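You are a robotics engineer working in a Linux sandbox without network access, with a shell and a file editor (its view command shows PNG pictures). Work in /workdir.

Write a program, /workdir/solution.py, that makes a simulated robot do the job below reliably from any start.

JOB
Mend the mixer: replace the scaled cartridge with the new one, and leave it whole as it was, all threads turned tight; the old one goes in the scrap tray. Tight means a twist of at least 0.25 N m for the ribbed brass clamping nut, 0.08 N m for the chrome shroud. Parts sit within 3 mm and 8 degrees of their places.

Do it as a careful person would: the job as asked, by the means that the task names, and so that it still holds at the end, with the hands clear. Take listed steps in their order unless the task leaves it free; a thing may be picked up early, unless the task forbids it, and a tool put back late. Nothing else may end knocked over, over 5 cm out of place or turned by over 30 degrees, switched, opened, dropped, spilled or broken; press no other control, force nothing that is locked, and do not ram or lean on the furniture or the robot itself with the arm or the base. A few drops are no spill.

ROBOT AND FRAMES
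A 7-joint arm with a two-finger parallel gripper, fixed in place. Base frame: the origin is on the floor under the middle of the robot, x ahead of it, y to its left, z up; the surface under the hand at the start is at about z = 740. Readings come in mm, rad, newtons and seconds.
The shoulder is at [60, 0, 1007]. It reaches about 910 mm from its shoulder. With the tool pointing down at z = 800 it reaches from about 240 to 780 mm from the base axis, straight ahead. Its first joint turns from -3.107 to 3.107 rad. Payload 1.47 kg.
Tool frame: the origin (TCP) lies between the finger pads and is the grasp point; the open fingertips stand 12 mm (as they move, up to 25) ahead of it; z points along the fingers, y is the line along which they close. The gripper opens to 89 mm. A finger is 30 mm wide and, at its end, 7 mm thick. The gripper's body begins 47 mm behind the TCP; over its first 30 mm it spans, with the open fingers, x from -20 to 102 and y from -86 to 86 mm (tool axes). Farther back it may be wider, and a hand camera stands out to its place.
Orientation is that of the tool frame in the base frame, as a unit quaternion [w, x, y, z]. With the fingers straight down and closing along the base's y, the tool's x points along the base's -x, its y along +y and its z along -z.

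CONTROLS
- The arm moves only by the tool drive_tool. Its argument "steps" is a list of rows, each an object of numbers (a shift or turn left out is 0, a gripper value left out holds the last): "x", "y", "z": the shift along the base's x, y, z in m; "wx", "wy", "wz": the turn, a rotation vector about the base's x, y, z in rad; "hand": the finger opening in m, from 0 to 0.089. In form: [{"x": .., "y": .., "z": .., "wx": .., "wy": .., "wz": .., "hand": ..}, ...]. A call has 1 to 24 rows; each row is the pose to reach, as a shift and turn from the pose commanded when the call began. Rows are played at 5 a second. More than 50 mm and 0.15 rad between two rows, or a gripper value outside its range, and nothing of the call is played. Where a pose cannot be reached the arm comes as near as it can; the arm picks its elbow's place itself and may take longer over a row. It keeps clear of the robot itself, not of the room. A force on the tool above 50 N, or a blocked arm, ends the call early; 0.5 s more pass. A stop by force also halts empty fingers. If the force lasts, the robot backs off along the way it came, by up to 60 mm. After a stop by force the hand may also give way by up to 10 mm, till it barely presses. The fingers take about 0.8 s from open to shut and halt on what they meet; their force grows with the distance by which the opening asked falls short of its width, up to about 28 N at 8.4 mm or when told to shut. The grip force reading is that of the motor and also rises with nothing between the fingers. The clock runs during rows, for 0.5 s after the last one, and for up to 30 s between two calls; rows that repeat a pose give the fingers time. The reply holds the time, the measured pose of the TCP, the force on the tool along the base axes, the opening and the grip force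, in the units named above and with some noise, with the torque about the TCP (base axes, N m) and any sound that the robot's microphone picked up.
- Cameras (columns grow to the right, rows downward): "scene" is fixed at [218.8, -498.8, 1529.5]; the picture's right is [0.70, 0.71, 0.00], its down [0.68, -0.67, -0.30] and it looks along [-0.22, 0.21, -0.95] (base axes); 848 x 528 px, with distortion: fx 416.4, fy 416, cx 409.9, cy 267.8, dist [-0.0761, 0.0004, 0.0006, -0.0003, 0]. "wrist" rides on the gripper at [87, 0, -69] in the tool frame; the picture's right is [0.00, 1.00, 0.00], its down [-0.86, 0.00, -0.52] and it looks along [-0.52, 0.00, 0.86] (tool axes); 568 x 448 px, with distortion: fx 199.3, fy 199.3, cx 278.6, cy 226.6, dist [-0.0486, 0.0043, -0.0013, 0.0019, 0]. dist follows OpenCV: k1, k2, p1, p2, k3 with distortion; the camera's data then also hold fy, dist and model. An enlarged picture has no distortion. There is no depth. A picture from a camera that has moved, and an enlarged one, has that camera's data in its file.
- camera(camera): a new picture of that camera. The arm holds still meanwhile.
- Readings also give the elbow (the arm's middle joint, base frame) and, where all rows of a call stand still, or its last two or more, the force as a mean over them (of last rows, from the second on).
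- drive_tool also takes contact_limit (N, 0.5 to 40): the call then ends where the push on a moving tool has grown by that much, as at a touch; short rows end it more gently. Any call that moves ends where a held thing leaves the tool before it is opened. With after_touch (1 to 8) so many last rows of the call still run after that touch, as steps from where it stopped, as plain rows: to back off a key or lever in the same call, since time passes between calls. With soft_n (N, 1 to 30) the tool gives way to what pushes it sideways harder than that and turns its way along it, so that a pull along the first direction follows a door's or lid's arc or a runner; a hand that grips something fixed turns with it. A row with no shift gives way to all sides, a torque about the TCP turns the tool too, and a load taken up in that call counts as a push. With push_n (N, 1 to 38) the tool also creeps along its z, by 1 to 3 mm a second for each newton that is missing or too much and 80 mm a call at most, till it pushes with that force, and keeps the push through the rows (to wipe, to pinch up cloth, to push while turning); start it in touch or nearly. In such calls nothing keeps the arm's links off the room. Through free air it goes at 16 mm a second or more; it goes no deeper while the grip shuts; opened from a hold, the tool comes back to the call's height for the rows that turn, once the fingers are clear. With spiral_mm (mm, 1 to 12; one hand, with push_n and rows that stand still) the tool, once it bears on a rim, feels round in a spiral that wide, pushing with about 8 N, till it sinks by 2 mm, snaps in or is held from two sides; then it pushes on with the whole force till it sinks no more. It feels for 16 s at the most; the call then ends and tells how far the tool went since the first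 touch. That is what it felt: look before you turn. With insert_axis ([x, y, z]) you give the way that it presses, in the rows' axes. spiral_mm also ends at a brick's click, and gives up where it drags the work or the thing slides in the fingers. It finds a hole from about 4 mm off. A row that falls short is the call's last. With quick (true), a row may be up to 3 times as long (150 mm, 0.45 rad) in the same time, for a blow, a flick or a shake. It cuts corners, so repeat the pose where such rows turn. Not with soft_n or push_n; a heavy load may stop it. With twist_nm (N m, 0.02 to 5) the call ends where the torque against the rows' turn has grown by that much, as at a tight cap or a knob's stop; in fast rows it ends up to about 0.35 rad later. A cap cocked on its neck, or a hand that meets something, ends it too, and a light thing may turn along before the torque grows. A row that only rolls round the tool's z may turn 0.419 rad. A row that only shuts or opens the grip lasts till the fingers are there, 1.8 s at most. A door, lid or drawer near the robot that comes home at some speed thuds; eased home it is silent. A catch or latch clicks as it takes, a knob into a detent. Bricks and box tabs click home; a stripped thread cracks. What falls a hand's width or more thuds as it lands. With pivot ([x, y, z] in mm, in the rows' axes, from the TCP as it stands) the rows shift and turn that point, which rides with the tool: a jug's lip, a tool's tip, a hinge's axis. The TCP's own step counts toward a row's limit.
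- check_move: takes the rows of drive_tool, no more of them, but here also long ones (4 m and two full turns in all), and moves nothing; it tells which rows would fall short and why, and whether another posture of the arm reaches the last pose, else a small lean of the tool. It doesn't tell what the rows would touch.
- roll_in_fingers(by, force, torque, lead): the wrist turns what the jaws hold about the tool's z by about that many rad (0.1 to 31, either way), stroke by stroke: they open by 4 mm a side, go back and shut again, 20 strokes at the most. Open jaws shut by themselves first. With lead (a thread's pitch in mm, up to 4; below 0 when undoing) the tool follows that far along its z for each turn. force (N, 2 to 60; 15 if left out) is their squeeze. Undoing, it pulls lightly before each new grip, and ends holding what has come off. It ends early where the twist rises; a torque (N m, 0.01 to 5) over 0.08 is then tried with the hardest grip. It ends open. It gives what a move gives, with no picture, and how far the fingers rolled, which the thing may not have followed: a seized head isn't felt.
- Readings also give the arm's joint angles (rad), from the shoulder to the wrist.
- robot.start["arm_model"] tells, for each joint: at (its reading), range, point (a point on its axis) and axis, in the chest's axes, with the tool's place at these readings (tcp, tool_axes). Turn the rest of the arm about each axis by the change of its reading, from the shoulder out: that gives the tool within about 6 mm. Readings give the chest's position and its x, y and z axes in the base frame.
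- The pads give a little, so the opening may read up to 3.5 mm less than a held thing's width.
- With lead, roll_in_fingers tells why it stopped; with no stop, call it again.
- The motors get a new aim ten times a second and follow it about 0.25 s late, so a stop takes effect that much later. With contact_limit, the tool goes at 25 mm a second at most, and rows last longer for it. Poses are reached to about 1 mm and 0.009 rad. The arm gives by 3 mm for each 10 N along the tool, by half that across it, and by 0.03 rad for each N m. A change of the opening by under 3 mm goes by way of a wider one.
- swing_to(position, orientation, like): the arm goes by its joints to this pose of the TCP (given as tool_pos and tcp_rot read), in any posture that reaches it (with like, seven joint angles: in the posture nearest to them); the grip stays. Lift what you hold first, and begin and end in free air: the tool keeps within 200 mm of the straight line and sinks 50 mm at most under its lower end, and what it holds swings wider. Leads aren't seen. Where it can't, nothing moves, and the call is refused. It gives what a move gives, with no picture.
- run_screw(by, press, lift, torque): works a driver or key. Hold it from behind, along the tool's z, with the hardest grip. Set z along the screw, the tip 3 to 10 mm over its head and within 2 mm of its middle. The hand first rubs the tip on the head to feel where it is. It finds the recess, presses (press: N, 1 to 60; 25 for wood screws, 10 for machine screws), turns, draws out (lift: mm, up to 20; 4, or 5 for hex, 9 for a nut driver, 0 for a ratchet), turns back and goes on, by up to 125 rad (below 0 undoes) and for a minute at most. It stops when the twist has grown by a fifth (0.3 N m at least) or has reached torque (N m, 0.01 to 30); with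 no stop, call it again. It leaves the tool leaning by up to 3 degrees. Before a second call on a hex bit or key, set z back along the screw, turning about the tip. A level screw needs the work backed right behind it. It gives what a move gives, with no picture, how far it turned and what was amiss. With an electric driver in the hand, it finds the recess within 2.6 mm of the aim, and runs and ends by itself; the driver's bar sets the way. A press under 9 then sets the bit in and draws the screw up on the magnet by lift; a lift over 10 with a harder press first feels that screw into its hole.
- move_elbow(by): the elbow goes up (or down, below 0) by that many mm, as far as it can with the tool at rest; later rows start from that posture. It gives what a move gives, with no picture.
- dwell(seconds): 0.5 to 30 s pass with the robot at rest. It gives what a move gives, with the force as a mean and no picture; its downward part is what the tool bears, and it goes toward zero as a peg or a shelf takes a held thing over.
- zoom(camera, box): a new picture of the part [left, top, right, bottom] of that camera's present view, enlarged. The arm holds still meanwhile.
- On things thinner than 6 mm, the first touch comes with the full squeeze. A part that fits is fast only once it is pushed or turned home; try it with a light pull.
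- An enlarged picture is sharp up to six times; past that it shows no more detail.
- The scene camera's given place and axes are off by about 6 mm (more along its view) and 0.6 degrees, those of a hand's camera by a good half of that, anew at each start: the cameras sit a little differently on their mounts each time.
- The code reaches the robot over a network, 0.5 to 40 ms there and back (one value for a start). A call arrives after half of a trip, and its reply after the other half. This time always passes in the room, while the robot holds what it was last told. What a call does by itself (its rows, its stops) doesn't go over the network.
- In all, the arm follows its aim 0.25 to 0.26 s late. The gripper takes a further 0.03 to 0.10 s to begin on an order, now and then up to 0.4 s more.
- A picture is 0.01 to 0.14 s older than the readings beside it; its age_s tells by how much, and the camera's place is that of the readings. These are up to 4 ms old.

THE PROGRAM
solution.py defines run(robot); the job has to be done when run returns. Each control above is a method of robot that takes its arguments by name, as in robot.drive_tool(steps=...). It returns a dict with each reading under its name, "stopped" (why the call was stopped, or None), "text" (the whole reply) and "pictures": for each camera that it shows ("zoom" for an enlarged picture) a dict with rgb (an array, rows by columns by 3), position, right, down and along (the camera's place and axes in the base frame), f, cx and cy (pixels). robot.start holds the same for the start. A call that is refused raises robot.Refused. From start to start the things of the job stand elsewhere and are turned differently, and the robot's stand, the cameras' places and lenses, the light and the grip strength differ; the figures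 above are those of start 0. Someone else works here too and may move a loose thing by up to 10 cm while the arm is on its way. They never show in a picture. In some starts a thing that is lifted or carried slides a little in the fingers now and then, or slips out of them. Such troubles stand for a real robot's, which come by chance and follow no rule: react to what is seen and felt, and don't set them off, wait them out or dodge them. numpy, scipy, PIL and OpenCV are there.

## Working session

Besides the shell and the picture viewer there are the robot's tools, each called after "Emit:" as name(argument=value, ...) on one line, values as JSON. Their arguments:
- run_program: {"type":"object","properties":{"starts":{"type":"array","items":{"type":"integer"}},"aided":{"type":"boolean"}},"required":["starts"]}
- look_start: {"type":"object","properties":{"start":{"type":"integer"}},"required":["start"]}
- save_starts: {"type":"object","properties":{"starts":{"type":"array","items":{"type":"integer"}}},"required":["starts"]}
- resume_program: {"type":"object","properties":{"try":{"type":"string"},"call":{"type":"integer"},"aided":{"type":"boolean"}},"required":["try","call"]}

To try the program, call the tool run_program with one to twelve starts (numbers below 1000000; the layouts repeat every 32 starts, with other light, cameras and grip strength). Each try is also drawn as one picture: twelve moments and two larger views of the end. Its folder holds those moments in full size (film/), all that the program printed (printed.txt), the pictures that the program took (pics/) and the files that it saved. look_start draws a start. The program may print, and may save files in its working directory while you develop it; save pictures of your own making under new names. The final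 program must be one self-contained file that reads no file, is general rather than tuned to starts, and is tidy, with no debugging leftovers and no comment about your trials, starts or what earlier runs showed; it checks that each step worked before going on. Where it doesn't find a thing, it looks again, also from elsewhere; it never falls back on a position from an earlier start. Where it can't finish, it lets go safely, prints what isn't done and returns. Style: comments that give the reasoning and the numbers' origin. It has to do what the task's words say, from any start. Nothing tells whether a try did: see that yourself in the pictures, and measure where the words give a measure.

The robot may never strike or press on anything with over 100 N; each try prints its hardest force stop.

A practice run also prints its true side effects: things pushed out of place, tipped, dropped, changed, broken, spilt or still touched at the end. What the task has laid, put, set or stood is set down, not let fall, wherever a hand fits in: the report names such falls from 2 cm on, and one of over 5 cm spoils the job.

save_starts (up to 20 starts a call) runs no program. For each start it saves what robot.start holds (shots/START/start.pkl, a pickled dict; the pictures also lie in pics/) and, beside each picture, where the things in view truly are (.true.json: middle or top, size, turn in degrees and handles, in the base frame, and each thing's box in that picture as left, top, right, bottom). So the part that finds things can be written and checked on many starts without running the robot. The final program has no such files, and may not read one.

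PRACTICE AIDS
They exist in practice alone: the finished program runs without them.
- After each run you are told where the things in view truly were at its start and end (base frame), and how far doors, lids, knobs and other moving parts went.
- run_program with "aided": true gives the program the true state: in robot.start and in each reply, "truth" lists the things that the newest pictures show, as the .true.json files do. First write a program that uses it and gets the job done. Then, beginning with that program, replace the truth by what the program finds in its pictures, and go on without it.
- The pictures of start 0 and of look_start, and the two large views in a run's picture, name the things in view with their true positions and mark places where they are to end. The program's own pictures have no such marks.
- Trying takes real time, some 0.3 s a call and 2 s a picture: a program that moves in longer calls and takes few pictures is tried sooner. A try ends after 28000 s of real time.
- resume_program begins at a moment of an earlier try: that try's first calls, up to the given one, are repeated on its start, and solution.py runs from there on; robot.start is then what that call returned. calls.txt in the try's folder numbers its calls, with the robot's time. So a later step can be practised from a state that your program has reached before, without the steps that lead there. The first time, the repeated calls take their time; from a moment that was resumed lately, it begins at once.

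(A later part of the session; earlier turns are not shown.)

```bash
cd /workdir && cat src/f_find.py
```

```text
# ---------------------------------------------------------------- getting about and finding things

# No loose thing stands taller than the cartridge, 812, so above this height only known ones are in the way.
FREE = 828.0
# The foot of a part on its way onto or off the mixer waits this high, clear of the stem.
HOVER = STEM_TOP + 20


def ball(middle, radius):
    return middle + radius * np.vstack([np.eye(3), -np.eye(3), grid([1, 1, 1], 1) / math.sqrt(3)])


class Pilot:
    """Takes the hand through free air."""

    def __init__(self, arm, bench):
        self.arm, self.bench = arm, bench

    def gaps(self, tools, opening):
        """The room that the hand, with what it holds, has at each pose."""
        bench = self.bench
        obstacles = bench.obstacles()
        gaps = np.array([hand_gap(tool, opening, obstacles) for tool in tools])
        if bench.held:
            points = np.array([(tool @ bench.grip).place(bench.held.shape.cloud) for tool in tools])
            gaps = np.minimum(gaps, cKDTree(obstacles).query(points, distance_upper_bound=100)[0].min(1))
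        return gaps

    def raised(self, tool, level, opening):
        """The pose, lifted so far that nothing of the hand or its load is lower than `level`."""
        return tool.lifted(max(0.0, level - self.bench.lowest(tool, opening)))

    def go(self, goal, opening=None):
        """Straight to the goal if that way is clear, else over the stem (892), the lever (909) or the leaflet (1005)."""
        start = self.arm.tool
        wide = max(self.arm.opening, opening or 0)
        enough = min(16, *(self.gaps([start, goal], wide) - 1))
        routes = []
        for level in (0, HOVER, 930, 1030):
            corners = [within_reach(self.raised(end, level, wide)) for end in (start, goal)
                       if self.bench.lowest(end, wide) < level - 3] + [goal]
            tools = [tool for a, b in zip([start] + corners, corners) for tool in way(a, b, roll_of(a), step=25)]
            routes.append((min(self.gaps(tools, wide).min(), enough), corners))
            if routes[-1][0] >= enough:
                break
        for corner in max(routes, key=lambda route: route[0])[1]:
            # A load is carried at little over half speed.
            self.arm.move(corner, opening, step=28 if self.bench.held else 45)

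    def lookout(self, xy, z, heading):
        """A pose for the camera, as near to the one wished for as reach and room allow."""
        opening = self.arm.opening if self.bench.held else 89
        tools = [within_reach(hand_at(xy, height, heading)) for height in np.arange(z, 1070, 30)]
        return tools[int(np.argmax(np.minimum(self.gaps(tools, opening), 18)))]

    def round_about(self, xy, z, turns):
        """Stops over a place with the camera turned so far from outward, in the order of least turning."""
        for turn in sorted(turns, reverse=bool(self.arm.roll < 0)):
            self.go(self.lookout(xy, z, outward(xy) + turn), None if self.bench.held else 89)
            yield


class Finder:
    """Finds the things in the hand camera's pictures and notes them on the bench."""

    def __init__(self, pilot):
        self.pilot, self.arm, self.bench = pilot, pilot.arm, pilot.bench
        # The table's colour in the hand camera, which all other colours are measured against.
        self.grey = None

    def survey(self):
        """Finds the mixer, the leaflet, the tray and the new cartridge before anything is touched."""
        arm, bench = self.arm, self.bench
        for guess in self.plate_guesses():
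            views = self.measure_mixer(guess)
            if views:
                break
        else:
            raise Trouble("the mixer was not found")
        for part in bench.cover + [bench.old]:
            part.pose = bench.seat(part)
        self.grey = Map(views[0], bench.mixer.xy, 250, 6, TABLE).grey
        self.note_board(views)
        if not self.note_tray(views, bench.mixer.xy, 450):
            self.find_tray()
        places = self.candidates(bench.new, views, bench.mixer.xy)
        if places:
            bench.new.pose = Pose.upright(places[0], TABLE)
        else:
            self.find(bench.new)

    def plate_guesses(self):
        """Places where the plate seems to be: in the first pictures, then in new ones from all round."""
        def guesses(view):
            under = view.frame.origin[:2] + 150 * view.frame.axes[:2, 2]
            grey = Map(view, under, 220, 6, TABLE).grey
            return plates(Map(view, SHOULDER, 850, 5, RIVET_Z, grey))[:2]

        arm, pictures = self.arm, self.arm.robot.start["pictures"]
        yield from guesses(arm.view(pictures["wrist"]))
        yield from guesses(View(pictures["scene"], camera_frame(pictures["scene"])))
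        for angle in (0, 0.7, 1.4, -0.7, -1.4, -2.1, 2.1):
            arm.move(hand_at(SHOULDER + 520 * unit(angle), 1060, angle))
            yield from guesses(arm.look())

    def measure_mixer(self, guess):
        """Measures the mixer's pose and the camera's mount from the rivets, seen from five sides.
        Gives the wide pictures taken on the way, or nothing if there is no mixer at the guess."""
        arm = self.arm
        out = outward(guess.xy)
        # The fingertips pass over the leaflet; the camera stands over the mixer and sees all four rivets.
        arm.move(within_reach(hand_at(guess.xy - 70 * unit(out), 1040, out)), 89)
        wide = [arm.look()]
        found = plates(Map(wide[0], guess.xy, 200, 2.5, RIVET_Z))
        if not found:
            return None
        plate = np.array([*found[0].xy, found[0].yaw])
        area = found[0].place(grid([1, 1, 0], 1) * [*(PLATE + 15), 0])
        close = [arm.zoom(area)]

        def sightings(within):
            return [(view, k, pixel) for view in close for k, rivet in enumerate(rivet_places(plate))
                    if (pixel := find_rivet(view, rivet, within)) is not None]

        if len(first := sightings(14)) < 2:
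            return None
        plate = fit_plate(first, plate)[0]
        # The hand also shifts between the views, or a turn of the mount would pass for a turn of the mixer.
        for turn, aside, z in ((-3, -0.8, 965), (-1, 0.8, 935), (1, -0.8, 935), (3, 0.8, 965)):
            arm.move(hand_at(plate[:2] - 55 * unit(out + aside), z, out + turn * math.pi / 4))
            wide.append(arm.look())
            close.append(arm.zoom(area))
        for within in (12, 3):
            seen = sightings(within)
            if len(seen) < 6:
                return None
            plate, mount, off = fit_plate(seen, plate)
            for view in wide + close:
                view.remount(mount)
        if np.median(off) > 0.5:
            return None
        arm.mount = mount
        # The plate looks the same from both ends; the spout and the lever's handle do not.
        self.bench.mixer = max((Pose.upright(plate[:2], TABLE, plate[2] + turn) for turn in (0, math.pi)),
                               key=lambda pose: support(BODY, wide, pose, reach=1)
                               + support(LEVER, wide, pose.lifted(self.bench.lever.seat - TABLE), reach=1))
        return wide

    def note_board(self, views):
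        """The leaflet's stand is a white wedge behind the mixer, about parallel to the plate. It stands
        where, cast onto the table from each viewpoint, it covers most white and least bare table."""
        back = self.bench.table
        maps = [Map(view, back.xy, 450, 6, TABLE, Map(view, back.xy, 200, 6, TABLE).grey) for view in views]
        # Beyond the table's edges floor and wall are light too. The stand's shaded inside is barely so.
        cells = maps[0].xy - back.xy
        near = (np.linalg.norm(cells, axis=-1) < 450) & (cells @ back.axes[:2, 1] > -120)
        votes = [near * (1.0 * (flat.light > 0.2) - (flat.bare & (flat.light < 0.1))) for flat in maps]

        def misfit(p):
            corners = (back @ Pose.upright(p[:2], 0, p[2])).place(WEDGE)
            return -sum(np.mean(vote * flat.behind(corners)) for flat, vote in zip(maps, votes))

        fit = optimize.differential_evolution(misfit, [(-600, 600), (60, 500), (-0.45, 0.45)],
                                              popsize=25, maxiter=40, seed=0, polish=False)
        self.bench.board = back @ Pose.upright(fit.x[:2], 0, fit.x[2]) if fit.fun < -0.005 else None

    def note_tray(self, views, middle, half):
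        maps = [Map(view, middle, half, 3, TRAY_RIM - 5, self.grey) for view in views]
        red = agreed(maps, [flat.red for flat in maps])
        found = rectangles(maps[0], red, red, TRAY)
        if found and found[0][0] > 0.55:
            self.bench.tray = found[0][1]
            return True
        return False

    def stations(self):
        """Places from which all of the table within reach is seen."""
        table = self.bench.table
        x = table.local(at(SHOULDER, 0))[0]
        places = [(x, -150), (0, 0), (max(x - 400, -550), -150), (min(x + 400, 550), -150), (x, 100)]
        return [table.place(at(xy, 0))[:2] for xy in places]

    def find_tray(self):
        """Looks for the tray where it was, with the camera right over it, and then all round."""
        last = [] if self.bench.tray is None else [self.bench.tray.xy]
        for xy in last + self.stations():
            for turns in ([0], [-1.8, 1.8]):
                stops = self.pilot.round_about(xy - 70 * unit(outward(xy)), 960, turns)
                if self.note_tray([self.arm.look() for _ in stops], xy, 350):
                    return
        raise Trouble("the scrap tray was not found")

    def explained(self, flat, part):
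        """The cells of a map that are taken up by known things other than the part."""
        bench, body = self.bench, BODY.cloud
        # Column, spout and plate; a colour shows well enough against the plate.
        pieces = [np.hypot(body[:, 0], body[:, 1]) < 28, body[:, 2] > 60] + ([] if part.colour else [body[:, 2] < 10])
        clouds = [bench.mixer.place(body[piece]) for piece in pieces]
        clouds += [pose.place(shape.cloud) for shape, pose in bench.things(but=part)[1:]]
        clouds += [bench.board.place(WEDGE)] if bench.board else []
        taken = np.any([flat.behind(cloud) for cloud in clouds], axis=0)
        if bench.tray and part.colour in (None, "red"):
            taken |= flat.red & flat.behind(bench.tray.place(grid([1, 1, 1], 1) * [*(TRAY + 8), 18] + UP * 18))
        return flat.grown(taken, 9)

    def candidates(self, part, views, middle):
        """Places, likeliest first, where wide views agree on something new of the part's colour, or of any."""
        maps = [Map(view, middle, 450, 3, TABLE + 12, self.grey) for view in views]
        for flat in maps:
            flat.seen &= ~self.explained(flat, part)
        # Seen from different sides, the top of a thing falls on different cells.
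        masks = [flat.grown(getattr(flat, part.colour or "uneven") & flat.seen, 10) for flat in maps]
        places = [blob.mean(0) for blob in maps[0].blobs(agreed(maps, masks) > 0.7, 400) if np.ptp(blob, axis=0).max() < 200]
        places = [xy for xy in places if 240 < length(xy - SHOULDER) < 880 and self.bench.table.local(at(xy, 0))[1] > -385]
        fits = []
        for xy in sorted(places, key=lambda xy: length(xy - middle))[:6]:
            others = self.bench.things(but=part, near=xy)
            poses = [search(part.shape, views, poses[::2], grid([30, 30, 0], 3), 3, others) for poses in part.rests(xy)]
            fits.append(max(((support(part.shape, views, pose, others=others)[0], pose) for pose in poses
                             if self.bench.has_room(part, pose)), key=lambda fit: fit[0], default=(0, None)))
        return [pose.place(part.shape.middle)[:2] for score, pose in sorted(fits, key=lambda fit: -fit[0]) if score > 0.4]

    def close_views(self, part, middle, radius):
        """Enlarged pictures from above; only three sides are sure to show the cartridge's lug."""
        turns = (-2.0, 0.0, 2.0) if part.shape is CARTRIDGE else (-0.9, 0.9)
        top = max(middle[2] + part.shape.height / 2, STEM_TOP if middle[2] > 815 else 0)
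        return [self.arm.zoom(ball(middle, radius))
                for _ in self.pilot.round_about(middle[:2], max(top + 38, 860), turns)]

    def look_on_table(self, part, xy):
        """Looks closely for the part, in any attitude, within 24 mm of a place."""
        shape = part.shape
        views = self.close_views(part, at(xy, TABLE + min(shape.middle[2], 25)), shape.size + 22)
        others = self.bench.things(but=part, near=xy)
        fits = []
        for poses in part.rests(xy):
            turn = 0.1 * (len(poses) > 1)
            fit = best_fit(shape, views, poses, [24, 24, 0], [3, 3, 0, 0, 0, turn], others=others)
            # It may also rest on the plate or in the tray, 5 mm higher, or on their edge.
            fits.append(plainer(fit, best_fit(shape, views, [fit[1].lifted(3)], [4, 4, 3],
                                              [3, 3, 3, 0.1, 0.1, turn], others=others)))
        score, pose = max(fits, key=lambda fit: fit[0] * self.bench.has_room(part, fit[1]))
        if shape is CARTRIDGE:
            # The square stem fits at each quarter turn, the lug only at one.
            count = 4 if pose.axes[2, 2] > 0.7 else 12
            poses = [pose @ Pose.upright([0, 0], 0, 2 * math.pi * k / count) for k in range(count)]
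            pose = max(poses, key=lambda pose: support(shape, views, pose, reach=0.5, others=others, most=2000))
            score, pose = best_fit(shape, views, [pose], [0, 0, 0], [1, 1, 0, 0, 0, 0.1], pose.axes, others)
        # It may have been moved between the pictures, so the last one must show it too.
        score = min(score, support(shape, views[-1:], pose, others=others)[0] + 0.12)
        # Only their colour tells ring from washer, and the new cartridge from the old.
        flat = Map(views[-1], xy, 80, 1, TABLE, self.grey)
        inside = flat.behind(pose.place(shape.cloud)) & flat.seen
        coloured = np.sum(getattr(flat, part.colour or "blue") & inside) > 0.15 * np.sum(inside)
        return self.note(part, score * (coloured == bool(part.colour) and self.bench.has_room(part, pose)), pose)

    def look_on_mixer(self, part):
        """Looks closely for the part in its place, or caught anywhere above it."""
        shape, seat = part.shape, self.bench.seat(part)
        rise = (part.entry - part.seat) / 2 + 2
        views = self.close_views(part, seat.place(shape.middle) + UP * 8, shape.size + 14)
        others = self.bench.things(but=part, near=seat.xy)
        turn = 0.1 * (part.key is not None)
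        # The lever sags by 3 degrees on its stem.
        tilt = 0.05 * (shape is LEVER)
        seats = [seat.moved(STILL, UP * k * turn / 3) for k in (range(-6, 7) if turn else [0])]
        fit = best_fit(shape, views, seats, [1, 1, 3], [1, 1, 2, 0, tilt, turn], seat.axes, others)
        caught = best_fit(shape, views, [pose.lifted(rise) for pose in seats], [6, 6, rise],
                          [3, 3, 3, 0.1, 0.1, turn], others=others)
        return self.note(part, *plainer(fit, caught))

    def note(self, part, score, pose):
        """A part that is there has well over half of its edges confirmed, mere clutter under a third."""
        if score > 0.42:
            part.pose = pose
        return score > 0.42

    def find(self, part):
        """Looks for the part where it was last, then round that place, then all over the table."""
        bench = self.bench
        last = part.middle if part.pose else at(bench.mixer.xy, TABLE)
        over_mixer = length(last[:2] - bench.mixer.xy) < 60 and last[2] > 815
        if bench.on_mixer(part) and part.pose.z < STEM_TOP and self.look_on_mixer(part):
            return
        if part.pose and last[2] < 815 and self.look_on_table(part, last[:2]):
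            return
        tried = []
        for count, station in enumerate([last[:2]] + self.stations()):
            views = [self.arm.look() for _ in self.pilot.round_about(station, 980, (-2.0, 0.0, 2.0))]
            for xy in self.candidates(part, views, station)[:2]:
                if all(length(xy - other) > 20 for other in tried):
                    tried.append(xy)
                    if self.look_on_table(part, xy):
                        return
            if count == 0 and over_mixer and self.look_on_mixer(part):
                return
        if bench.tray is None or not self.look_on_table(part, bench.tray.xy):
            part.pose = None
            raise Lost(f"the {part.name} was not found")

    def look_in_hand(self):
        """Measures how the part lies in the fingers now, for it may have slid."""
        bench, tool = self.bench, self.arm.tool
        if abs(self.arm.opening - bench.held_width) > 2.5:
            raise Trouble(f"the fingers do not hold the {bench.held.name}")
        shape, pose = bench.held.shape, tool @ bench.grip
        views = [self.arm.zoom(ball(pose.place(shape.middle), min(shape.size, 40) + 8))]
        turn = 0.1 * (bench.held.key is not None and bench.grip.tilt < 0.7)
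        # The pads centre it between them and its weight draws it along them; all else is rare.
        plain = best_fit(shape, views, [pose], [0, 1, 8], [0, 1, 3, 0, 0, turn], tool.axes)
        pads = tool @ Pose(UP * 15)
        swung = [pads @ Pose(STILL, turned([0, pitch, 0])) @ pads.inverse() @ pose for pitch in np.arange(-4, 5) * 0.12]
        score, pose = plainer(plain, best_fit(shape, views, swung, [6, 0, 8], [3, 1, 3, 0.02, 0.1, turn], tool.axes))
        if score < 0.3:
            raise Trouble(f"the {bench.held.name} is not seen in the fingers")
        bench.grip = tool.inverse() @ pose
```

```bash
cd /workdir && cat src/g_job.py
```

```text
# ---------------------------------------------------------------- the job

PITCH = 1.5
# A stroke rolls the last joint from -STROKE to STROKE or back, short of its ends at 3.05.
STROKE = 2.6
# Tipped any farther, the wrist would come within 30 mm of the table.
STEEPEST = math.radians(63)
# The finger's half width: a tipped finger reaches lower by its corner.
FINGER = 15.0


class Mender:
    def __init__(self, robot):
        self.arm, self.bench = Arm(robot), Bench()
        self.pilot = Pilot(self.arm, self.bench)
        self.finder = Finder(self.pilot)
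        # Places on the table where something unseen was felt.
        self.blocked = []

    # -------- taking and setting down

    def grips(self, part):
        """(cost, tool pose, width) for each way to take the part as it rests. One that does not
        stand is taken with the camera side low, so that tipping the hand turns it by a quarter."""
        pose, shape = part.pose, part.shape
        axis = pose.axes[:, 2]
        headings = outward(pose.xy) + np.arange(-11, 12) * math.pi / 12
        width = part.width
        if part.lying:
            headings = bearing(axis) + np.array([0, math.pi])
            width = 35 if shape is CARTRIDGE else width
        elif shape is LEVER:
            # Standing, it is held across the handle; turned over, along it, which lets it tip onto its edge.
            headings = pose.yaw + np.array([0, math.pi]) + (0 if part.upright else math.pi / 2)
        for heading in headings:
            for pitch in np.radians(np.arange(0 if part.upright else -25, 41, 5)):
                ahead = hand_at(pose.xy, 0, heading, pitch).axes[:, 2]
                corner = FINGER * abs(math.sin(pitch))
                if part.upright:
                    tips = pose.place(UP * (part.bite + corner))
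                    cost = pitch
                elif part.lying:
                    tips = pose.place(UP * part.waist) + 7 * ahead
                    cost = pitch + (0 if axis[:2] @ unit(heading) > 0 else 3)
                else:
                    tips = pose.place(UP * (shape.height - 8 - corner))
                    cost = pitch
                tool = hand_at(tips[:2], tips[2], heading, pitch).moved(-tips_ahead(width) * ahead)
                if reachable(tool):
                    yield cost, tool, width

    def pick(self, part, for_seat=False):
        """Takes the part, in a way that leaves the hand room and, if so wished, lets it go on to its seat."""
        arm, bench = self.arm, self.bench
        on_mixer = bench.on_mixer(part)
        obstacles = bench.obstacles(but=part)
        if on_mixer:
            obstacles = obstacles[np.linalg.norm(obstacles[:, :2] - bench.mixer.xy, axis=1) > 45]
        choices = []
        for cost, tool, width in self.grips(part):
            spread = min(width + 16, 89)
            cost += max(0, 12 - hand_gap(tool, spread, obstacles)) + 0.02 * abs(roll_of(tool) - arm.roll)
            if for_seat:
                cost += 0 if reachable(bench.seat(part) @ part.pose.inverse() @ tool) else 1
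            choices.append((cost, tool, width, spread))
        if not choices:
            raise Lost(f"the {part.name} is out of reach")
        _, tool, width, spread = min(choices, key=lambda choice: choice[0])
        top = max(part.pose.place(part.shape.cloud)[:, 2].max(), STEM_TOP if on_mixer else 0)
        above = self.backed_off(tool, max(top + 8, FREE), spread)
        self.pilot.go(above, spread)
        arm.settle(above, 2)
        if arm.feel(tool.origin - arm.tool.origin, 5):
            raise Trouble(f"the fingers met something on their way to the {part.name}")
        arm.settle(tool)
        self.close(width, part)
        bench.held, bench.grip, bench.held_width = part, arm.tool.inverse() @ part.pose, width

    def backed_off(self, tool, level, opening):
        """The pose above `tool` at which hand and load are at `level`; a far one is drawn in along the fingers."""
        above = self.pilot.raised(tool, level, opening)
        if stretch(above) > 0:
            above = tool.moved(tool.axes[:, 2] * (above.z - tool.z) / tool.axes[2, 2])
        return within_reach(above)

    def close(self, width, part):
        self.arm.rest(2, 0)
        self.check_width(width, part)

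    def check_width(self, width, part):
        """Pads and ribs make the reading differ by about 1 mm; anything else in the fingers differs more."""
        if abs(self.arm.opening - width) > 2.5:
            raise Trouble(f"the fingers do not hold the {part.name}")

    def rise(self, level):
        """Straight up till hand and load are at `level`, without tearing at anything."""
        above = self.backed_off(self.arm.tool, level, self.arm.opening)
        if self.arm.feel(above.origin - self.arm.tool.origin, 15):
            raise Trouble("something holds the hand down")

    def lift(self):
        bench = self.bench
        bench.held.pose = self.arm.tool @ bench.grip
        self.rise(HOVER if bench.on_mixer(bench.held) else FREE)
        self.check_width(bench.held_width, bench.held)

    def release(self):
        """Opens, notes where the part was left, and takes the hand up and away from it."""
        arm, bench = self.arm, self.bench
        part = bench.held
        part.pose, bench.held = arm.tool @ bench.grip, None
        arm.rest(2, min(arm.opening + 14, 89))
        if arm.tool.tilt > 0.8:
            arm.shift(-35 * arm.tool.axes[:, 2], step=8)
        top = part.pose.place(part.shape.cloud)[:, 2].max()
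        arm.move(self.backed_off(arm.tool, max(top + 10, HOVER if bench.on_mixer(part) else FREE), arm.opening), step=25)

    def landing(self, xy, floor, heading, pitch):
        """The tool pose that has the held part's middle over xy and brings it, or a finger, down on `floor`."""
        bench = self.bench
        tool = hand_at(xy, 0, heading, pitch)
        middle = (tool @ bench.grip).place(bench.held.shape.middle)
        return tool.moved(at(xy - middle[:2], floor - bench.lowest(tool, self.arm.opening)))

    def set_down(self, tool):
        """Lowers the held part till it is felt to stand, and lets go."""
        arm = self.arm
        self.pilot.go(self.backed_off(tool, FREE, arm.opening))
        self.check_width(self.bench.held_width, self.bench.held)
        # A part that has slid in the fingers touches up to 12 mm early; anything higher is an obstacle.
        if arm.feel(tool.lifted(12).origin - arm.tool.origin, 4):
            self.blocked.append(tool.xy)
            raise Trouble("something is in the way on the table")
        if not arm.feel(-22 * UP, 2.5, step=2):
            raise Trouble(f"the {self.bench.held.name} did not touch down")
        self.release()

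    def lean_of_load(self):
        """By how much the hand must tip to have the held part stand upright."""
        axis = self.bench.grip.axes[:, 2]
        return wrap(math.atan2(axis[0], -axis[2]) - 2) + 2

    def park(self):
        """Sets the held part down on free table near the mixer, as nearly upright as the hand can tip.
        What lacks up to 20 degrees falls into place; one that is upside down gets there in two goes."""
        bench = self.bench
        pitch, stands = self.lean_of_load(), True
        while pitch > STEEPEST + 0.35:
            pitch, stands = pitch - math.pi / 2, False
        pitch = min(pitch, STEEPEST)
        obstacles = bench.obstacles()
        tree = cKDTree(obstacles[obstacles[:, 2] < FREE, :2])
        # Parts stay 70 clear of the table's front edge.
        spots = bench.table.place(grid([480, 160, 0], 20) - [0, 110, 0])[:, :2]
        choices = []
        for xy in spots:
            if not (450 if pitch > 0.2 else 350) < length(xy - SHOULDER) < (600 if stands else 540):
                continue
            if tree.query(xy)[0] < 45 or any(length(xy - other) < 80 for other in self.blocked):
                continue
            for turn in ([0] if abs(pitch) > 0.2 else [-math.pi / 2, math.pi / 2]):
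                tool = self.landing(xy, TABLE, outward(xy) + turn, pitch)
                # 55 round it lets the fingers back in from any side; for another go the hand's body needs room too.
                gap = tree.query((tool @ bench.grip).place(bench.held.shape.cloud)[:, :2])[0].min()
                lack = max(0, (55 if stands else 130) - gap)
                lack += 2 * max(0, 20 - hand_gap(tool, self.arm.opening + 14, obstacles))
                cost = 20 * lack + abs(length(xy - bench.mixer.xy) - 150) + 5 * abs(roll_of(tool) - self.arm.roll)
                if reachable(tool):
                    choices.append((cost, tool))
        if not choices:
            raise Trouble("there is no free place on the table")
        self.set_down(min(choices, key=lambda choice: choice[0])[1])

    # -------- threads

    def turn(self, angle, step=0.4, rise=0.0, **options):
        """Rolls about the mixer's axis, above 0 undoing, and follows the thread's pitch."""
        count = math.ceil(abs(angle) / step)
        angles = [angle * min(k / count, 1) for k in range(1, count + 1 + Arm.LINGER)]
        self.arm.play([(UP * (rise + PITCH * a / (2 * math.pi)), UP * a) for a in angles], **options)

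    def regrip(self, part, roll):
        """Opens, rolls the last joint to `roll` and grips again, square on the axis."""
        arm, bench = self.arm, self.bench
        bench.held, part.pose = None, bench.seat(part)
        place = part.pose.place(UP * (part.bite + tips_ahead(part.width)))
        count = math.ceil(abs(arm.roll - roll) / 0.4) + 1
        shares = np.minimum(np.arange(count + 1 + Arm.LINGER) / count, 1)
        arm.play([(t * (place - arm.tool.origin), t * UP * (arm.roll - roll)) for t in shares], part.width + 12)
        arm.settle(hand_at(place, place[2], arm.tool.yaw))
        self.close(part.width, part)
        bench.held, bench.grip = part, arm.tool.inverse() @ part.pose

    def unscrew(self, part):
        """The shroud has 1.5 turns of thread and the nut 3, and a stroke makes 0.8."""
        arm = self.arm
        part.tightened = False
        for _ in range(8):
            # 1.2 mm of stretch is a pull of 3 N, which lifts the part off the end of its thread.
            self.turn(max(arm.roll + STROKE, 0.1), rise=1.2)
            for pull in (1.5, 2.0):
                arm.shift(UP * pull)
                if arm.force[2] < -3.5:
                    break
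            else:
                return
            self.regrip(part, STROKE)
        raise Trouble(f"the {part.name} does not come off its thread")

    def screw_down(self, part):
        for _ in range(9):
            self.regrip(part, -STROKE)
            # It is pressed on by 1 mm, 3 N. In rows of 0.15 the turn ends 10 degrees after
            # the twist has risen, which both threads bear.
            for press in (1.0, 0.0):
                self.turn(0.1 - STROKE, step=0.15, rise=-press, twist_nm=0.5 * part.twist)
                if self.arm.stopped:
                    if self.tighten(part):
                        return
                    break
        raise Trouble(f"the {part.name} does not get tight")

    def tighten(self, part):
        """Turns on by 2 degrees at a time till the thread has borne the twist in two readings; these rise and
        fall as the pads slip over the ribs. For a weak grip 0.85 of the aim will do, still over what the job asks."""
        twists = [0.0]
        for count in range(18):
            self.turn(-0.035)
            twists.append(self.arm.twist)
            if sorted(twists)[-2] > part.twist * (1 if count < 12 else 0.85):
                part.tightened = True
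                break
        return part.tightened

    # -------- onto and off the mixer

    def draw_off(self, part):
        self.pick(part)
        if part.twist:
            self.unscrew(part)
        self.lift()

    def insert(self):
        """Lowers the held part into its place, or onto the top of its thread."""
        arm, bench = self.arm, self.bench
        part = bench.held
        seat = bench.seat(part)
        if part.key is None:
            # A round part keeps the turn it had, unless the last joint cannot give it.
            seat = seat if reachable(seat @ bench.grip.inverse()) else seat @ Pose.upright([0, 0], 0, math.pi)

        def holding(z, shift=STILL, turn=0.0):
            return Pose.upright(seat.xy + shift[:2], z, seat.yaw + turn) @ bench.grip.inverse()

        def short():
            return (arm.tool @ bench.grip).z - part.seat

        # The fits have under 1 mm of play. A part that is caught stays 10 mm short or more, one on its thread 5
        # at most. The spiral's 8 N would tip a thin ring in the fingers, so that is tried to each side instead.
        thin = part.waist is None
        for attempt, turn in enumerate((0.0, 0.05, -0.05, 0.0, 0.1, -0.1)):
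            shift = at(unit(2.4 * attempt), 0) * 0.8 * (thin and attempt > 0)
            turn *= part.key is not None
            self.pilot.go(holding(HOVER))
            self.finder.look_in_hand()
            arm.settle(holding(HOVER, shift, turn), 0.5)
            touched = arm.feel(holding(part.entry, shift, turn).origin - arm.tool.origin, 3)
            arm.settle(holding(part.seat + short() + 2 * touched, shift, turn), 0.35)
            if not arm.feel(-8 * UP, 3, step=1):
                arm.feel(-(short() + 4) * UP, 3, step=2.5)
            if short() > 7.5 and not thin:
                arm.rest(3, push_n=10, spiral_mm=3)
            if short() < 7.5:
                break
            self.lift()
        else:
            raise Trouble(f"the {part.name} does not go on")
        if part.key is not None:
            # Cartridge and lever are a push fit.
            arm.rest(3, push_n=15)
        part.pose = arm.tool @ bench.grip

    def in_place(self, part):
        """Within 2 mm and 6 degrees, where the job allows 3 and 8; and tight if it has a thread."""
        off = self.bench.seat(part).inverse() @ part.pose
        turn = 0.0 if part.key is None else abs(off.yaw)
        return length(off.origin) < 2 and max(off.tilt, turn) < 0.105 and (part.tightened or not part.twist)

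    # -------- the steps; each call does what is due as things stand, and tells whether the step is done

    def take_off(self, part, fresh):
        if not fresh:
            self.finder.find(part)
        if self.bench.on_mixer(part):
            self.draw_off(part)
            self.finder.look_in_hand()
            self.park()
        return True

    def scrap(self, part, fresh):
        bench = self.bench
        if not fresh:
            self.finder.find(part)
            if bench.in_tray(part):
                return True
        self.draw_off(part)
        self.finder.find_tray()
        self.finder.look_in_hand()
        obstacles = bench.obstacles()
        level = wrap(self.lean_of_load(), math.pi / 2)
        # It need not stand, so the hand may tip as far as a distant tray needs it.
        tools = [(pitch, self.landing(bench.tray.xy, TRAY_FLOOR, outward(bench.tray.xy) + turn, level + pitch))
                 for turn in np.arange(-5, 6) * math.pi / 6 for pitch in np.radians(np.arange(0, 46, 5))]
        choices = [(pitch + max(0, 12 - hand_gap(tool, self.arm.opening + 14, obstacles))
                    + 0.02 * abs(roll_of(tool) - self.arm.roll), tool) for pitch, tool in tools if reachable(tool)]
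        if not choices:
            raise Lost("the scrap tray is out of reach")
        self.set_down(min(choices, key=lambda choice: choice[0])[1])
        return False

    def put_on(self, part, fresh):
        bench = self.bench
        self.finder.find(part)
        if self.in_place(part):
            return True
        if not bench.on_mixer(part):
            self.pick(part, for_seat=True)
            self.lift()
        elif part.twist and not part.tightened and part.pose.z < part.seat + 7.5:
            self.pick(part)
            self.screw_down(part)
            self.release()
            return False
        else:
            self.draw_off(part)
        at_seat = bench.seat(part) @ bench.grip.inverse()
        if abs(self.lean_of_load()) > 0.15 or not (part.key is None or reachable(at_seat)):
            self.finder.look_in_hand()
            self.park()
            return False
        self.insert()
        if part.twist:
            self.screw_down(part)
        self.release()
        return False

    def free_hand(self):
        """After a trouble: sets down what is still held, and takes the hand up."""
        arm, bench = self.arm, self.bench
        part = bench.held
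        if part:
            part.pose = arm.tool @ bench.grip
            # What has fallen needs a moment to come to rest, and the fingers to shut on nothing.
            arm.rest(8)
            if abs(arm.opening - bench.held_width) < 2.5:
                try:
                    self.lift()
                    self.park()
                except Trouble:
                    if abs(arm.opening - bench.held_width) < 2.5:
                        arm.feel(UP * (TABLE - 5 - bench.lowest(arm.tool, arm.opening)), 3)
                    part.pose = arm.tool @ bench.grip
        bench.held = None
        arm.rest(2, min(arm.opening + 14, 89))
        self.rise(HOVER if length(arm.tool.xy - bench.mixer.xy) < 60 else FREE)

    def see_through(self, step, part):
        """Standing a fallen part up takes up to three goes, so ten leave room for several troubles."""
        for attempt in range(10):
            try:
                if step(part, attempt == 0):
                    return
            except Trouble as trouble:
                print(f"{part.name}: {trouble}")
                self.free_hand()
                if isinstance(trouble, Lost):
                    raise
        raise Trouble("it did not work in ten goes")

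    def mend(self):
        bench = self.bench
        steps = [(f"take off the {part.name}", self.take_off, part) for part in bench.cover]
        steps.append((f"put the {bench.old.name} in the scrap tray", self.scrap, bench.old))
        steps += [(f"fit the {part.name}", self.put_on, part) for part in [bench.new] + bench.cover[::-1]]
        try:
            self.finder.survey()
            while steps:
                self.see_through(*steps[0][1:])
                steps.pop(0)
            self.pilot.go(self.pilot.lookout(bench.mixer.xy - 150 * unit(outward(bench.mixer.xy)), 1000, self.arm.tool.yaw), 89)
            print("The mixer is mended.")
        except Trouble as trouble:
            print(f"Stopped: {trouble}. Not done: {'; '.join(step[0] for step in steps)}.")


def run(robot):
    Mender(robot).mend()
```

```bash
cd /workdir && cat dev/log.py dev/rec.py dev/drop.py dv.py t18.py t19.py t21.py lg.sh keep.sh build.sh tq.py; ls data; df -h /workdir; nproc
```

```text
import time as _time, traceback as _tb
NAMES={'lever':'chrome mixer lever','shroud':'chrome shroud','clamping nut':'ribbed brass clamping nut','stop ring':'red stop ring','slip washer':'white slip washer','scaled cartridge':'scaled cartridge','new cartridge':'new cartridge'}
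SPY=None; DEPTH=[0]; M=[None]
def say(*a): print(f"{SPY.last['clock']:6.1f} #{SPY.n:<4d}"+'  '*DEPTH[0],*a,flush=True)
def terr(part,pose):
    t=SPY.truth.get(NAMES[part.name])
    s=f"{pose.origin} yaw {math.degrees(pose.yaw):.1f} tilt {math.degrees(math.acos(np.clip(pose.axes[2,2],-1,1))):.1f}"
    if not t: return s
    mid={'lever':[28.6,0,16],'scaled cartridge':[1.5,0,35.5],'new cartridge':[1.5,0,35.5]}.get(part.name,part.shape.middle)
    e=pose.place(np.array(mid,float))-t['centre']
    s+=f" | err {e} ttilt {t.get('tilt')}"
    if part.key is not None: s+=f" dyaw {math.degrees(wrap(pose.yaw-math.radians(t['yaw']+(180 if part.name=='lever' else -90)))):.1f}"
    return s+('' if NAMES[part.name] in SPY.fresh else ' (stale)')
def trace(cls,name,after=None,quiet=False):
    f=getattr(cls,name)
    def g(self,*a,**k):
        d=' '.join(x.name if isinstance(x,Part) else str(x) for x in a if isinstance(x,(Part,bool)))
        if not quiet: say(name,d)
        DEPTH[0]+=1; t0=_time.process_time(); old=SPY.tag; SPY.tag=name+' '+d
        try: r=f(self,*a,**k)
        finally: DEPTH[0]-=1; SPY.tag=old
        if after: say('=',name,after(self,r,*a),f'cpu {_time.process_time()-t0:.1f}')
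        return r
    setattr(cls,name,g)
def _surv(s,r):
    b=s.bench; t=SPY.truth.get('chrome shroud'); o=f"mixer {b.mixer.xy} {math.degrees(b.mixer.yaw):.1f} mount {s.arm.mount[:3]} tray {b.tray.xy} new {b.new.pose.xy} board {b.board and b.board.xy}"
    if t: o+=f" err {b.mixer.xy-t['centre'][:2]} {math.degrees(wrap(b.mixer.yaw-math.radians(t['yaw']+180))):.1f}"
    return o
def hook():
    for n in 'take_off scrap put_on free_hand park unscrew screw_down'.split(): trace(Mender,n)
    trace(Mender,'pick',lambda s,r,p,*a:f"op {s.arm.opening:.1f} tool {s.arm.tool.origin} tilt {math.degrees(s.arm.tool.tilt):.0f} roll {s.arm.roll:.2f}",True)
    trace(Mender,'set_down',lambda s,r,t:f"{t.origin} tilt {math.degrees(t.tilt):.0f}",True)
    trace(Mender,'insert',lambda s,r:terr(s.bench.held,s.bench.held.pose))
    trace(Mender,'regrip',lambda s,r,*a:f"op {s.arm.opening:.1f} F {s.arm.force}",True)
    trace(Mender,'tighten',lambda s,r,*a:r)
    trace(Mender,'in_place',lambda s,r,*a:r,True)
    trace(Finder,'survey',_surv); trace(Finder,'find')
    trace(Finder,'find_tray',lambda s,r:f"{s.bench.tray.xy} true {SPY.truth.get('scrap',{}).get('top')}",True)
    trace(Finder,'candidates',lambda s,r,*a:[np.round(x) for x in r],True)
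    trace(Finder,'note',lambda s,r,p,sc,pose:f"{p.name} {sc:.2f} {terr(p,pose)}",True)
    trace(Finder,'look_in_hand',lambda s,r:f"{LAST[0]:.2f} grip {s.bench.grip.origin} {terr(s.bench.held,s.arm.tool@s.bench.grip)}",True)
    global plainer
    p0=plainer
    def plainer(a,b):
        r=p0(a,b); LAST[0]=r[0]
        if VERBOSE: say(f'plainer {a[0]:.2f} {b[0]:.2f} {b[1].origin-a[1].origin}')
        return r
    f0=Arm.feel
    def feel(s,by,*a,**k):
        z=s.tool.origin.copy(); r=f0(s,by,*a,**k)
        if r or VERBOSE: say(f'feel {by} -> {r} went {s.tool.origin-z} F {s.force}')
        return r
    Arm.feel=feel
    r0=Arm.rest
    def rest(s,*a,**k):
        z=s.tool.origin.copy(); r0(s,*a,**k)
        if k: say(f'rest {k} went {s.tool.origin-z} F {s.force} {s.stopped[:80]} | {SPY.last["text"].splitlines()[0][:160]}')
    Arm.rest=rest
    t0=Mender.turn
    def turn(s,angle,*a,**k):
        r=s.arm.roll; t0(s,angle,*a,**k); say(f'turn {angle:.2f} went {r-s.arm.roll:.2f} Tz {s.arm.twist:.2f} F {s.arm.force} {s.arm.stopped[:40]}')
    Mender.turn=turn
LAST=[0]; VERBOSE=False
def run(robot):
    global SPY
    SPY=Spy(robot); hook(); M[0]=Mender(SPY)
    try: main(M[0])
    except Exception: _tb.print_exc(file=__import__('sys').stdout)
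    say('end')
def main(m): m.mend()
import json as _json
np.set_printoptions(precision=1,suppress=True,linewidth=160)
class Spy:
    """dev only: keeps truth, and logs which picture was taken with which tool pose"""
    def __init__(s,r):
        s.r=r; s.Refused=r.Refused; s.start=r.start; s.truth={}; s.fresh=set(); s.n=0; s.last=r.start; s.tag=''; s.note(r.start,'start')
    def note(s,o,name):
        if 'tool_pos' in o: s.last=o
        if 'truth' in o:
            s.truth.update({t['name']:t for t in o['truth']}); s.fresh={t['name'] for t in o['truth']}
        if o.get('pictures'):
            with open('meta.jsonl','a') as f: f.write(_json.dumps(dict(n=s.n,call=name,tag=s.tag,pos=list(map(float,s.last['tool_pos'])),rot=list(map(float,s.last['tcp_rot'])),op=s.last['opening'],truth=o.get('truth')),default=lambda a:np.asarray(a).tolist())+'\n')
    def __getattr__(s,name):
        def call(**kw):
            o=getattr(s.r,name)(**kw); s.n+=1; s.note(o,name); return o
        return call
# dev only: lets parts fall on the way, to exercise the recovery
DROPS={'lever':1,'shroud':1,'stop ring':1,'clamping nut':1,'slip washer':1,'scaled cartridge':1,'new cartridge':1}
def main(m):
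    import random
    rnd=random.Random(int(abs(SPY.start['tool_pos'][0])*10)+SEED)
    mv=Arm.move
    def move(s,goal,opening=None,step=45):
        p=m.bench.held
        if p and DROPS.get(p.name,0)>0 and length(goal.xy-s.tool.xy)>90:
            DROPS[p.name]-=1
            path=way(s.tool,goal,s.roll,step)[:24]; k=rnd.randint(1,max(1,len(path)-2)); base=path[0]; path=path[1:k+3]
            steps=[dict(zip(("x","y","z","wx","wy","wz"),map(float,(*((q.origin-base.origin)/1000),*rotvec_of(q.axes@base.axes.T))))) for q in path]
            for st in steps[k-1:]: st['hand']=min(0.089,(s.opening+8)/1000)
            s.read(SPY.drive_tool(steps=steps)); s.rest(2,0); say('DROPPED',p.name,s.tool.origin)
            raise Trouble('the part slipped out of the fingers (dev)')
        mv(s,goal,opening,step)
    Arm.move=move
    m.mend()
SEED=0
import json, glob, cv2, numpy as np, math, os, sys
np.set_printoptions(precision=2,suppress=True,linewidth=170)
for _f in sorted(glob.glob('/workdir/src/*.py')): exec(compile(open(_f).read(),_f,'exec'))
from mont import mont
def load(f):
    p=json.load(open(f[:-4]+'.json')); p={k:(np.array(v,float) if isinstance(v,list) else v) for k,v in p.items()}
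    p['rgb']=cv2.imread(f)[...,::-1].copy(); p['file']=f; return p
def pics(run,kind='*'): return [load(f) for f in sorted(glob.glob(f'runs/{run}/pics/*_{kind}.png'))]
def views(run,mount=np.zeros(6),sel=None):
    """wrist/zoom views of a run made with Spy; .meta has truth"""
    root='data' if os.path.exists(f'data/{run}') else 'runs'
    meta=[json.loads(l) for l in open(f'{root}/{run}/meta.jsonl')]
    fs=[f for f in sorted(glob.glob(f'{root}/{run}/pics/*.png')) if not f.endswith('000_scene.png')]
    assert len(fs)==len(meta),(len(fs),len(meta))
    out=[];truth={}
    for i,(f,m) in enumerate(zip(fs,meta)):
        truth={**truth,**{t['name']:t for t in m['truth'] or []}}
        if i==0: w,x,y,z=m['rot']; eye=Pose(m['pos'],Rotation.from_quat([x,y,z,w]).as_matrix()).inverse()@camera_frame(load(f))
        if sel and not sel(i,f,m): continue
        w,x,y,z=m['rot']; tool=Pose(m['pos'],Rotation.from_quat([x,y,z,w]).as_matrix())
        p=load(f); c=camera_frame(p); v=View(p,c,mount) if 'scene' in f else View(p,Pose(tool.origin+c.axes@eye.axes.T@eye.origin,c.axes),mount,tool,m['op']); v.meta=m; v.file=f; v.truth=truth; v.zoomed='zoom' in f; out.append(v)
    return out
def bgr(v): return cv2.imread(v.file)
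SURVEYS=sorted(os.path.basename(d) for d in glob.glob('data/016_*'))
def true_mixer(v):
    t=v.truth['chrome shroud']; return np.array([*t['centre'][:2],math.radians(t['yaw']+180)])

def draw(im,v,shape,pose,col=(0,255,0),others=(),k=1):
    p,_=shape.edges(v,pose,others)
    for u in v.project(pose.place(p)): cv2.circle(im,(int((u[0]+.5)*k*16-8),int((u[1]+.5)*k*16-8)),10,col,-1,cv2.LINE_AA,4)
    return im
def calib(V,P):
    S=[]
    for v in V:
        for k,r in enumerate(rivet_places(P)):
            px=find_rivet(v,r,12)
            if px is not None: S.append((v,k,px))
    return fit_plate(S,P)
from dv import *
# lever on the mixer: yaw search
V0=views('021_start3',sel=lambda i,f,m:0<i<11 and 'zoom' in f); P=true_mixer(V0[0]); p,mount,off=calib(V0,P)
V=views('021_start3',mount,sel=lambda i,f,m:m['n'] in(599,601))
b=Bench(); b.mixer=Pose.upright(p[:2],740,p[2])
for q in b.cover+[b.new]: q.pose=b.seat(q)
class A: pass
f=Finder(Pilot(A(),b)); f.close_views=lambda *a:V; f.note=lambda part,s,pose:print(s,pose.origin,math.degrees(pose.yaw),math.degrees(pose.tilt)) or setattr(part,'pose',pose)
f.look_on_mixer(b.lever); print(V[-1].truth['chrome mixer lever'])
mont([draw(cv2.resize(bgr(v),None,fx=1.5,fy=1.5),v,LEVER,b.lever.pose,k=1.5) for v in V],'v/a.png',2)
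from dv import *
import time
NAMES={'lever':'chrome mixer lever','shroud':'chrome shroud','clamping nut':'ribbed brass clamping nut','stop ring':'red stop ring','slip washer':'white slip washer','scaled cartridge':'scaled cartridge','new cartridge':'new cartridge'}
class A: pass
def setup(run):
    V0=views(run,sel=lambda i,f,m:0<i<11); P=true_mixer(V0[0]); p,mount,off=calib([v for v in V0 if v.zoomed],P)
    W=[v for v in V0 if not v.zoomed]
    for v in W: v.remount(mount)
    b=Bench(); b.mixer=Pose.upright(p[:2],740,p[2]); f=Finder(Pilot(A(),b)); f.grey=Map(W[0],p[:2],200,6,740).grey
    f.note_board(W); f.note_tray(W,p[:2],450)
    return b,f,mount
def from_truth(b,T):
    for q in b.parts:
        t=T.get(NAMES[q.name])
        if not t: q.pose=b.seat(q); continue
        c=np.array(t['centre'],float); yaw=math.radians(t['yaw'])
        if q is b.lever: q.pose=Pose.upright(c[:2]+28.6*unit(yaw),c[2]-16,yaw+math.pi)
        else: q.pose=Pose.upright(c[:2],c[2]-q.shape.middle[2],yaw)
if __name__=='__main__':
  run=sys.argv[1]; b,f,mount=setup(run)
  V=views(run,mount,sel=lambda i,fn,m:m['tag'].startswith('find ') and 'wrist' in fn)
  print(len(V))
  for k in range(0,len(V),3):
    W=V[k:k+3]; T=W[-1].truth; mid=np.mean([v.tool.xy for v in W],0); from_truth(b,T)
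    print('station',mid,W[0].meta['n'])
    for q in b.parts:
        if q.pose.z>790 or (len(sys.argv)>2 and q.name not in sys.argv[2:]): continue
        true=q.middle[:2] if q is not b.lever else np.array(T[NAMES[q.name]]['centre'][:2]); t0=time.time()
        f.candidates(q,W,mid); fits=sorted(f.dbg,key=lambda x:-x[0])
        print(f'  {q.name:17s} d={length(true-mid):4.0f}',' '.join(f"{s:.2f}{'*' if p is not None and length(p.place(q.shape.middle)[:2]-q.middle[:2])<20 else ''}" for s,p in fits),f'{time.time()-t0:.0f}s')
from t19 import *
run=sys.argv[1]; b,f,mount=setup(run)
V=views(run,mount,sel=lambda i,fn,m:m['tag'].startswith('find ') and 'zoom' in fn)
G=[]
for v in V:
    q=next(p for p in b.parts if p.name==v.meta['tag'][5:]); n=3 if q.shape is CARTRIDGE else 2
    if G and G[-1][0] is q and len(G[-1][1])<n: G[-1][1].append(v)
    else: G.append((q,[v]))
for q,W in G:
    from_truth(b,W[-1].truth); true=q.middle
    # the place that the last zoom was centred on
    v=W[-1]; ray=v.frame.axes@np.array([*((np.array([v.width,v.height])/2-v.centre)/v.focal),1]); xy=(v.frame.origin+ray*(755-v.frame.origin[2])/ray[2])[:2]
    if true[2]>815: continue
    f.close_views=lambda *a:W; f.note=lambda part,s,pose:print(W[0].meta['n'],part.name,f'{s:.2f}',pose.place(part.shape.middle)-true,f'{math.degrees(math.acos(np.clip(pose.axes[2,2],-1,1))):.0f}')
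    f.look_on_table(q,xy)
#!/bin/bash
# compact log
grep -v -e "= regrip" -e "= in_place False" -e "  find [a-z ]*$" -e "  park $" -e "  insert $" -e "  tighten [a-z ]*$" -e "  unscrew " -e "  screw_down " -e "feel \[ -0.  -0. -22.\]" "$1/printed.txt" | sed -e 's/ cpu [0-9.]*$//' -e 's/  */ /g' -e 's/\[ /[/g' -e 's/ \]/]/g' | awk '/turn -0.04/{for(i=1;i<=NF;i++) if($i=="Tz") t=t" "$(i+1); next} {if(t!=""){print "    Tz:"t; t=""} print}' | cut -c1-${2:-190}
#!/bin/bash
# keep.sh RUN...: hard-link a run's pictures and meta into data/
for r in "$@"; do r=$(basename $r); mkdir -p data/$r; cp -r runs/$r/pics runs/$r/meta.jsonl runs/$r/printed.txt data/$r/ 2>/dev/null; done
#!/bin/bash
# build.sh [dev files]: src/*.py (+ dev extras) -> solution.py
cd /workdir; cat src/*.py "$@" > solution.py; python3 -m py_compile solution.py
import json,sys
for run in sys.argv[1:]:
    M=[json.loads(l) for l in open(f'{run}/meta.jsonl')]
    for name,short in (('ribbed brass clamping nut','clamping nut'),('chrome shroud','shroud')):
        hand=fin=None
        for m in M:
            t=next((t for t in m['truth'] or [] if t['name']==name),None)
            if t and m['tag'].startswith('look_in_hand') and t['centre'][2]>900: hand=t['yaw']
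            if t and t['centre'][2]<860: fin=t['yaw']
        print(run,short,'turned past 3 / 1 turns:',(hand-fin)%360)
016_start10
016_start18
016_start19
016_start2
016_start23
016_start24
016_start26
016_start3
016_start4
016_start5
017_start12
017_start3
021_start3
022_start26
022_start4
023_start10
024_start7
cal17.pkl
Filesystem      Size  Used Avail Use% Mounted on
/dev/vda        252G  2.3G   79G   3% /
2
```

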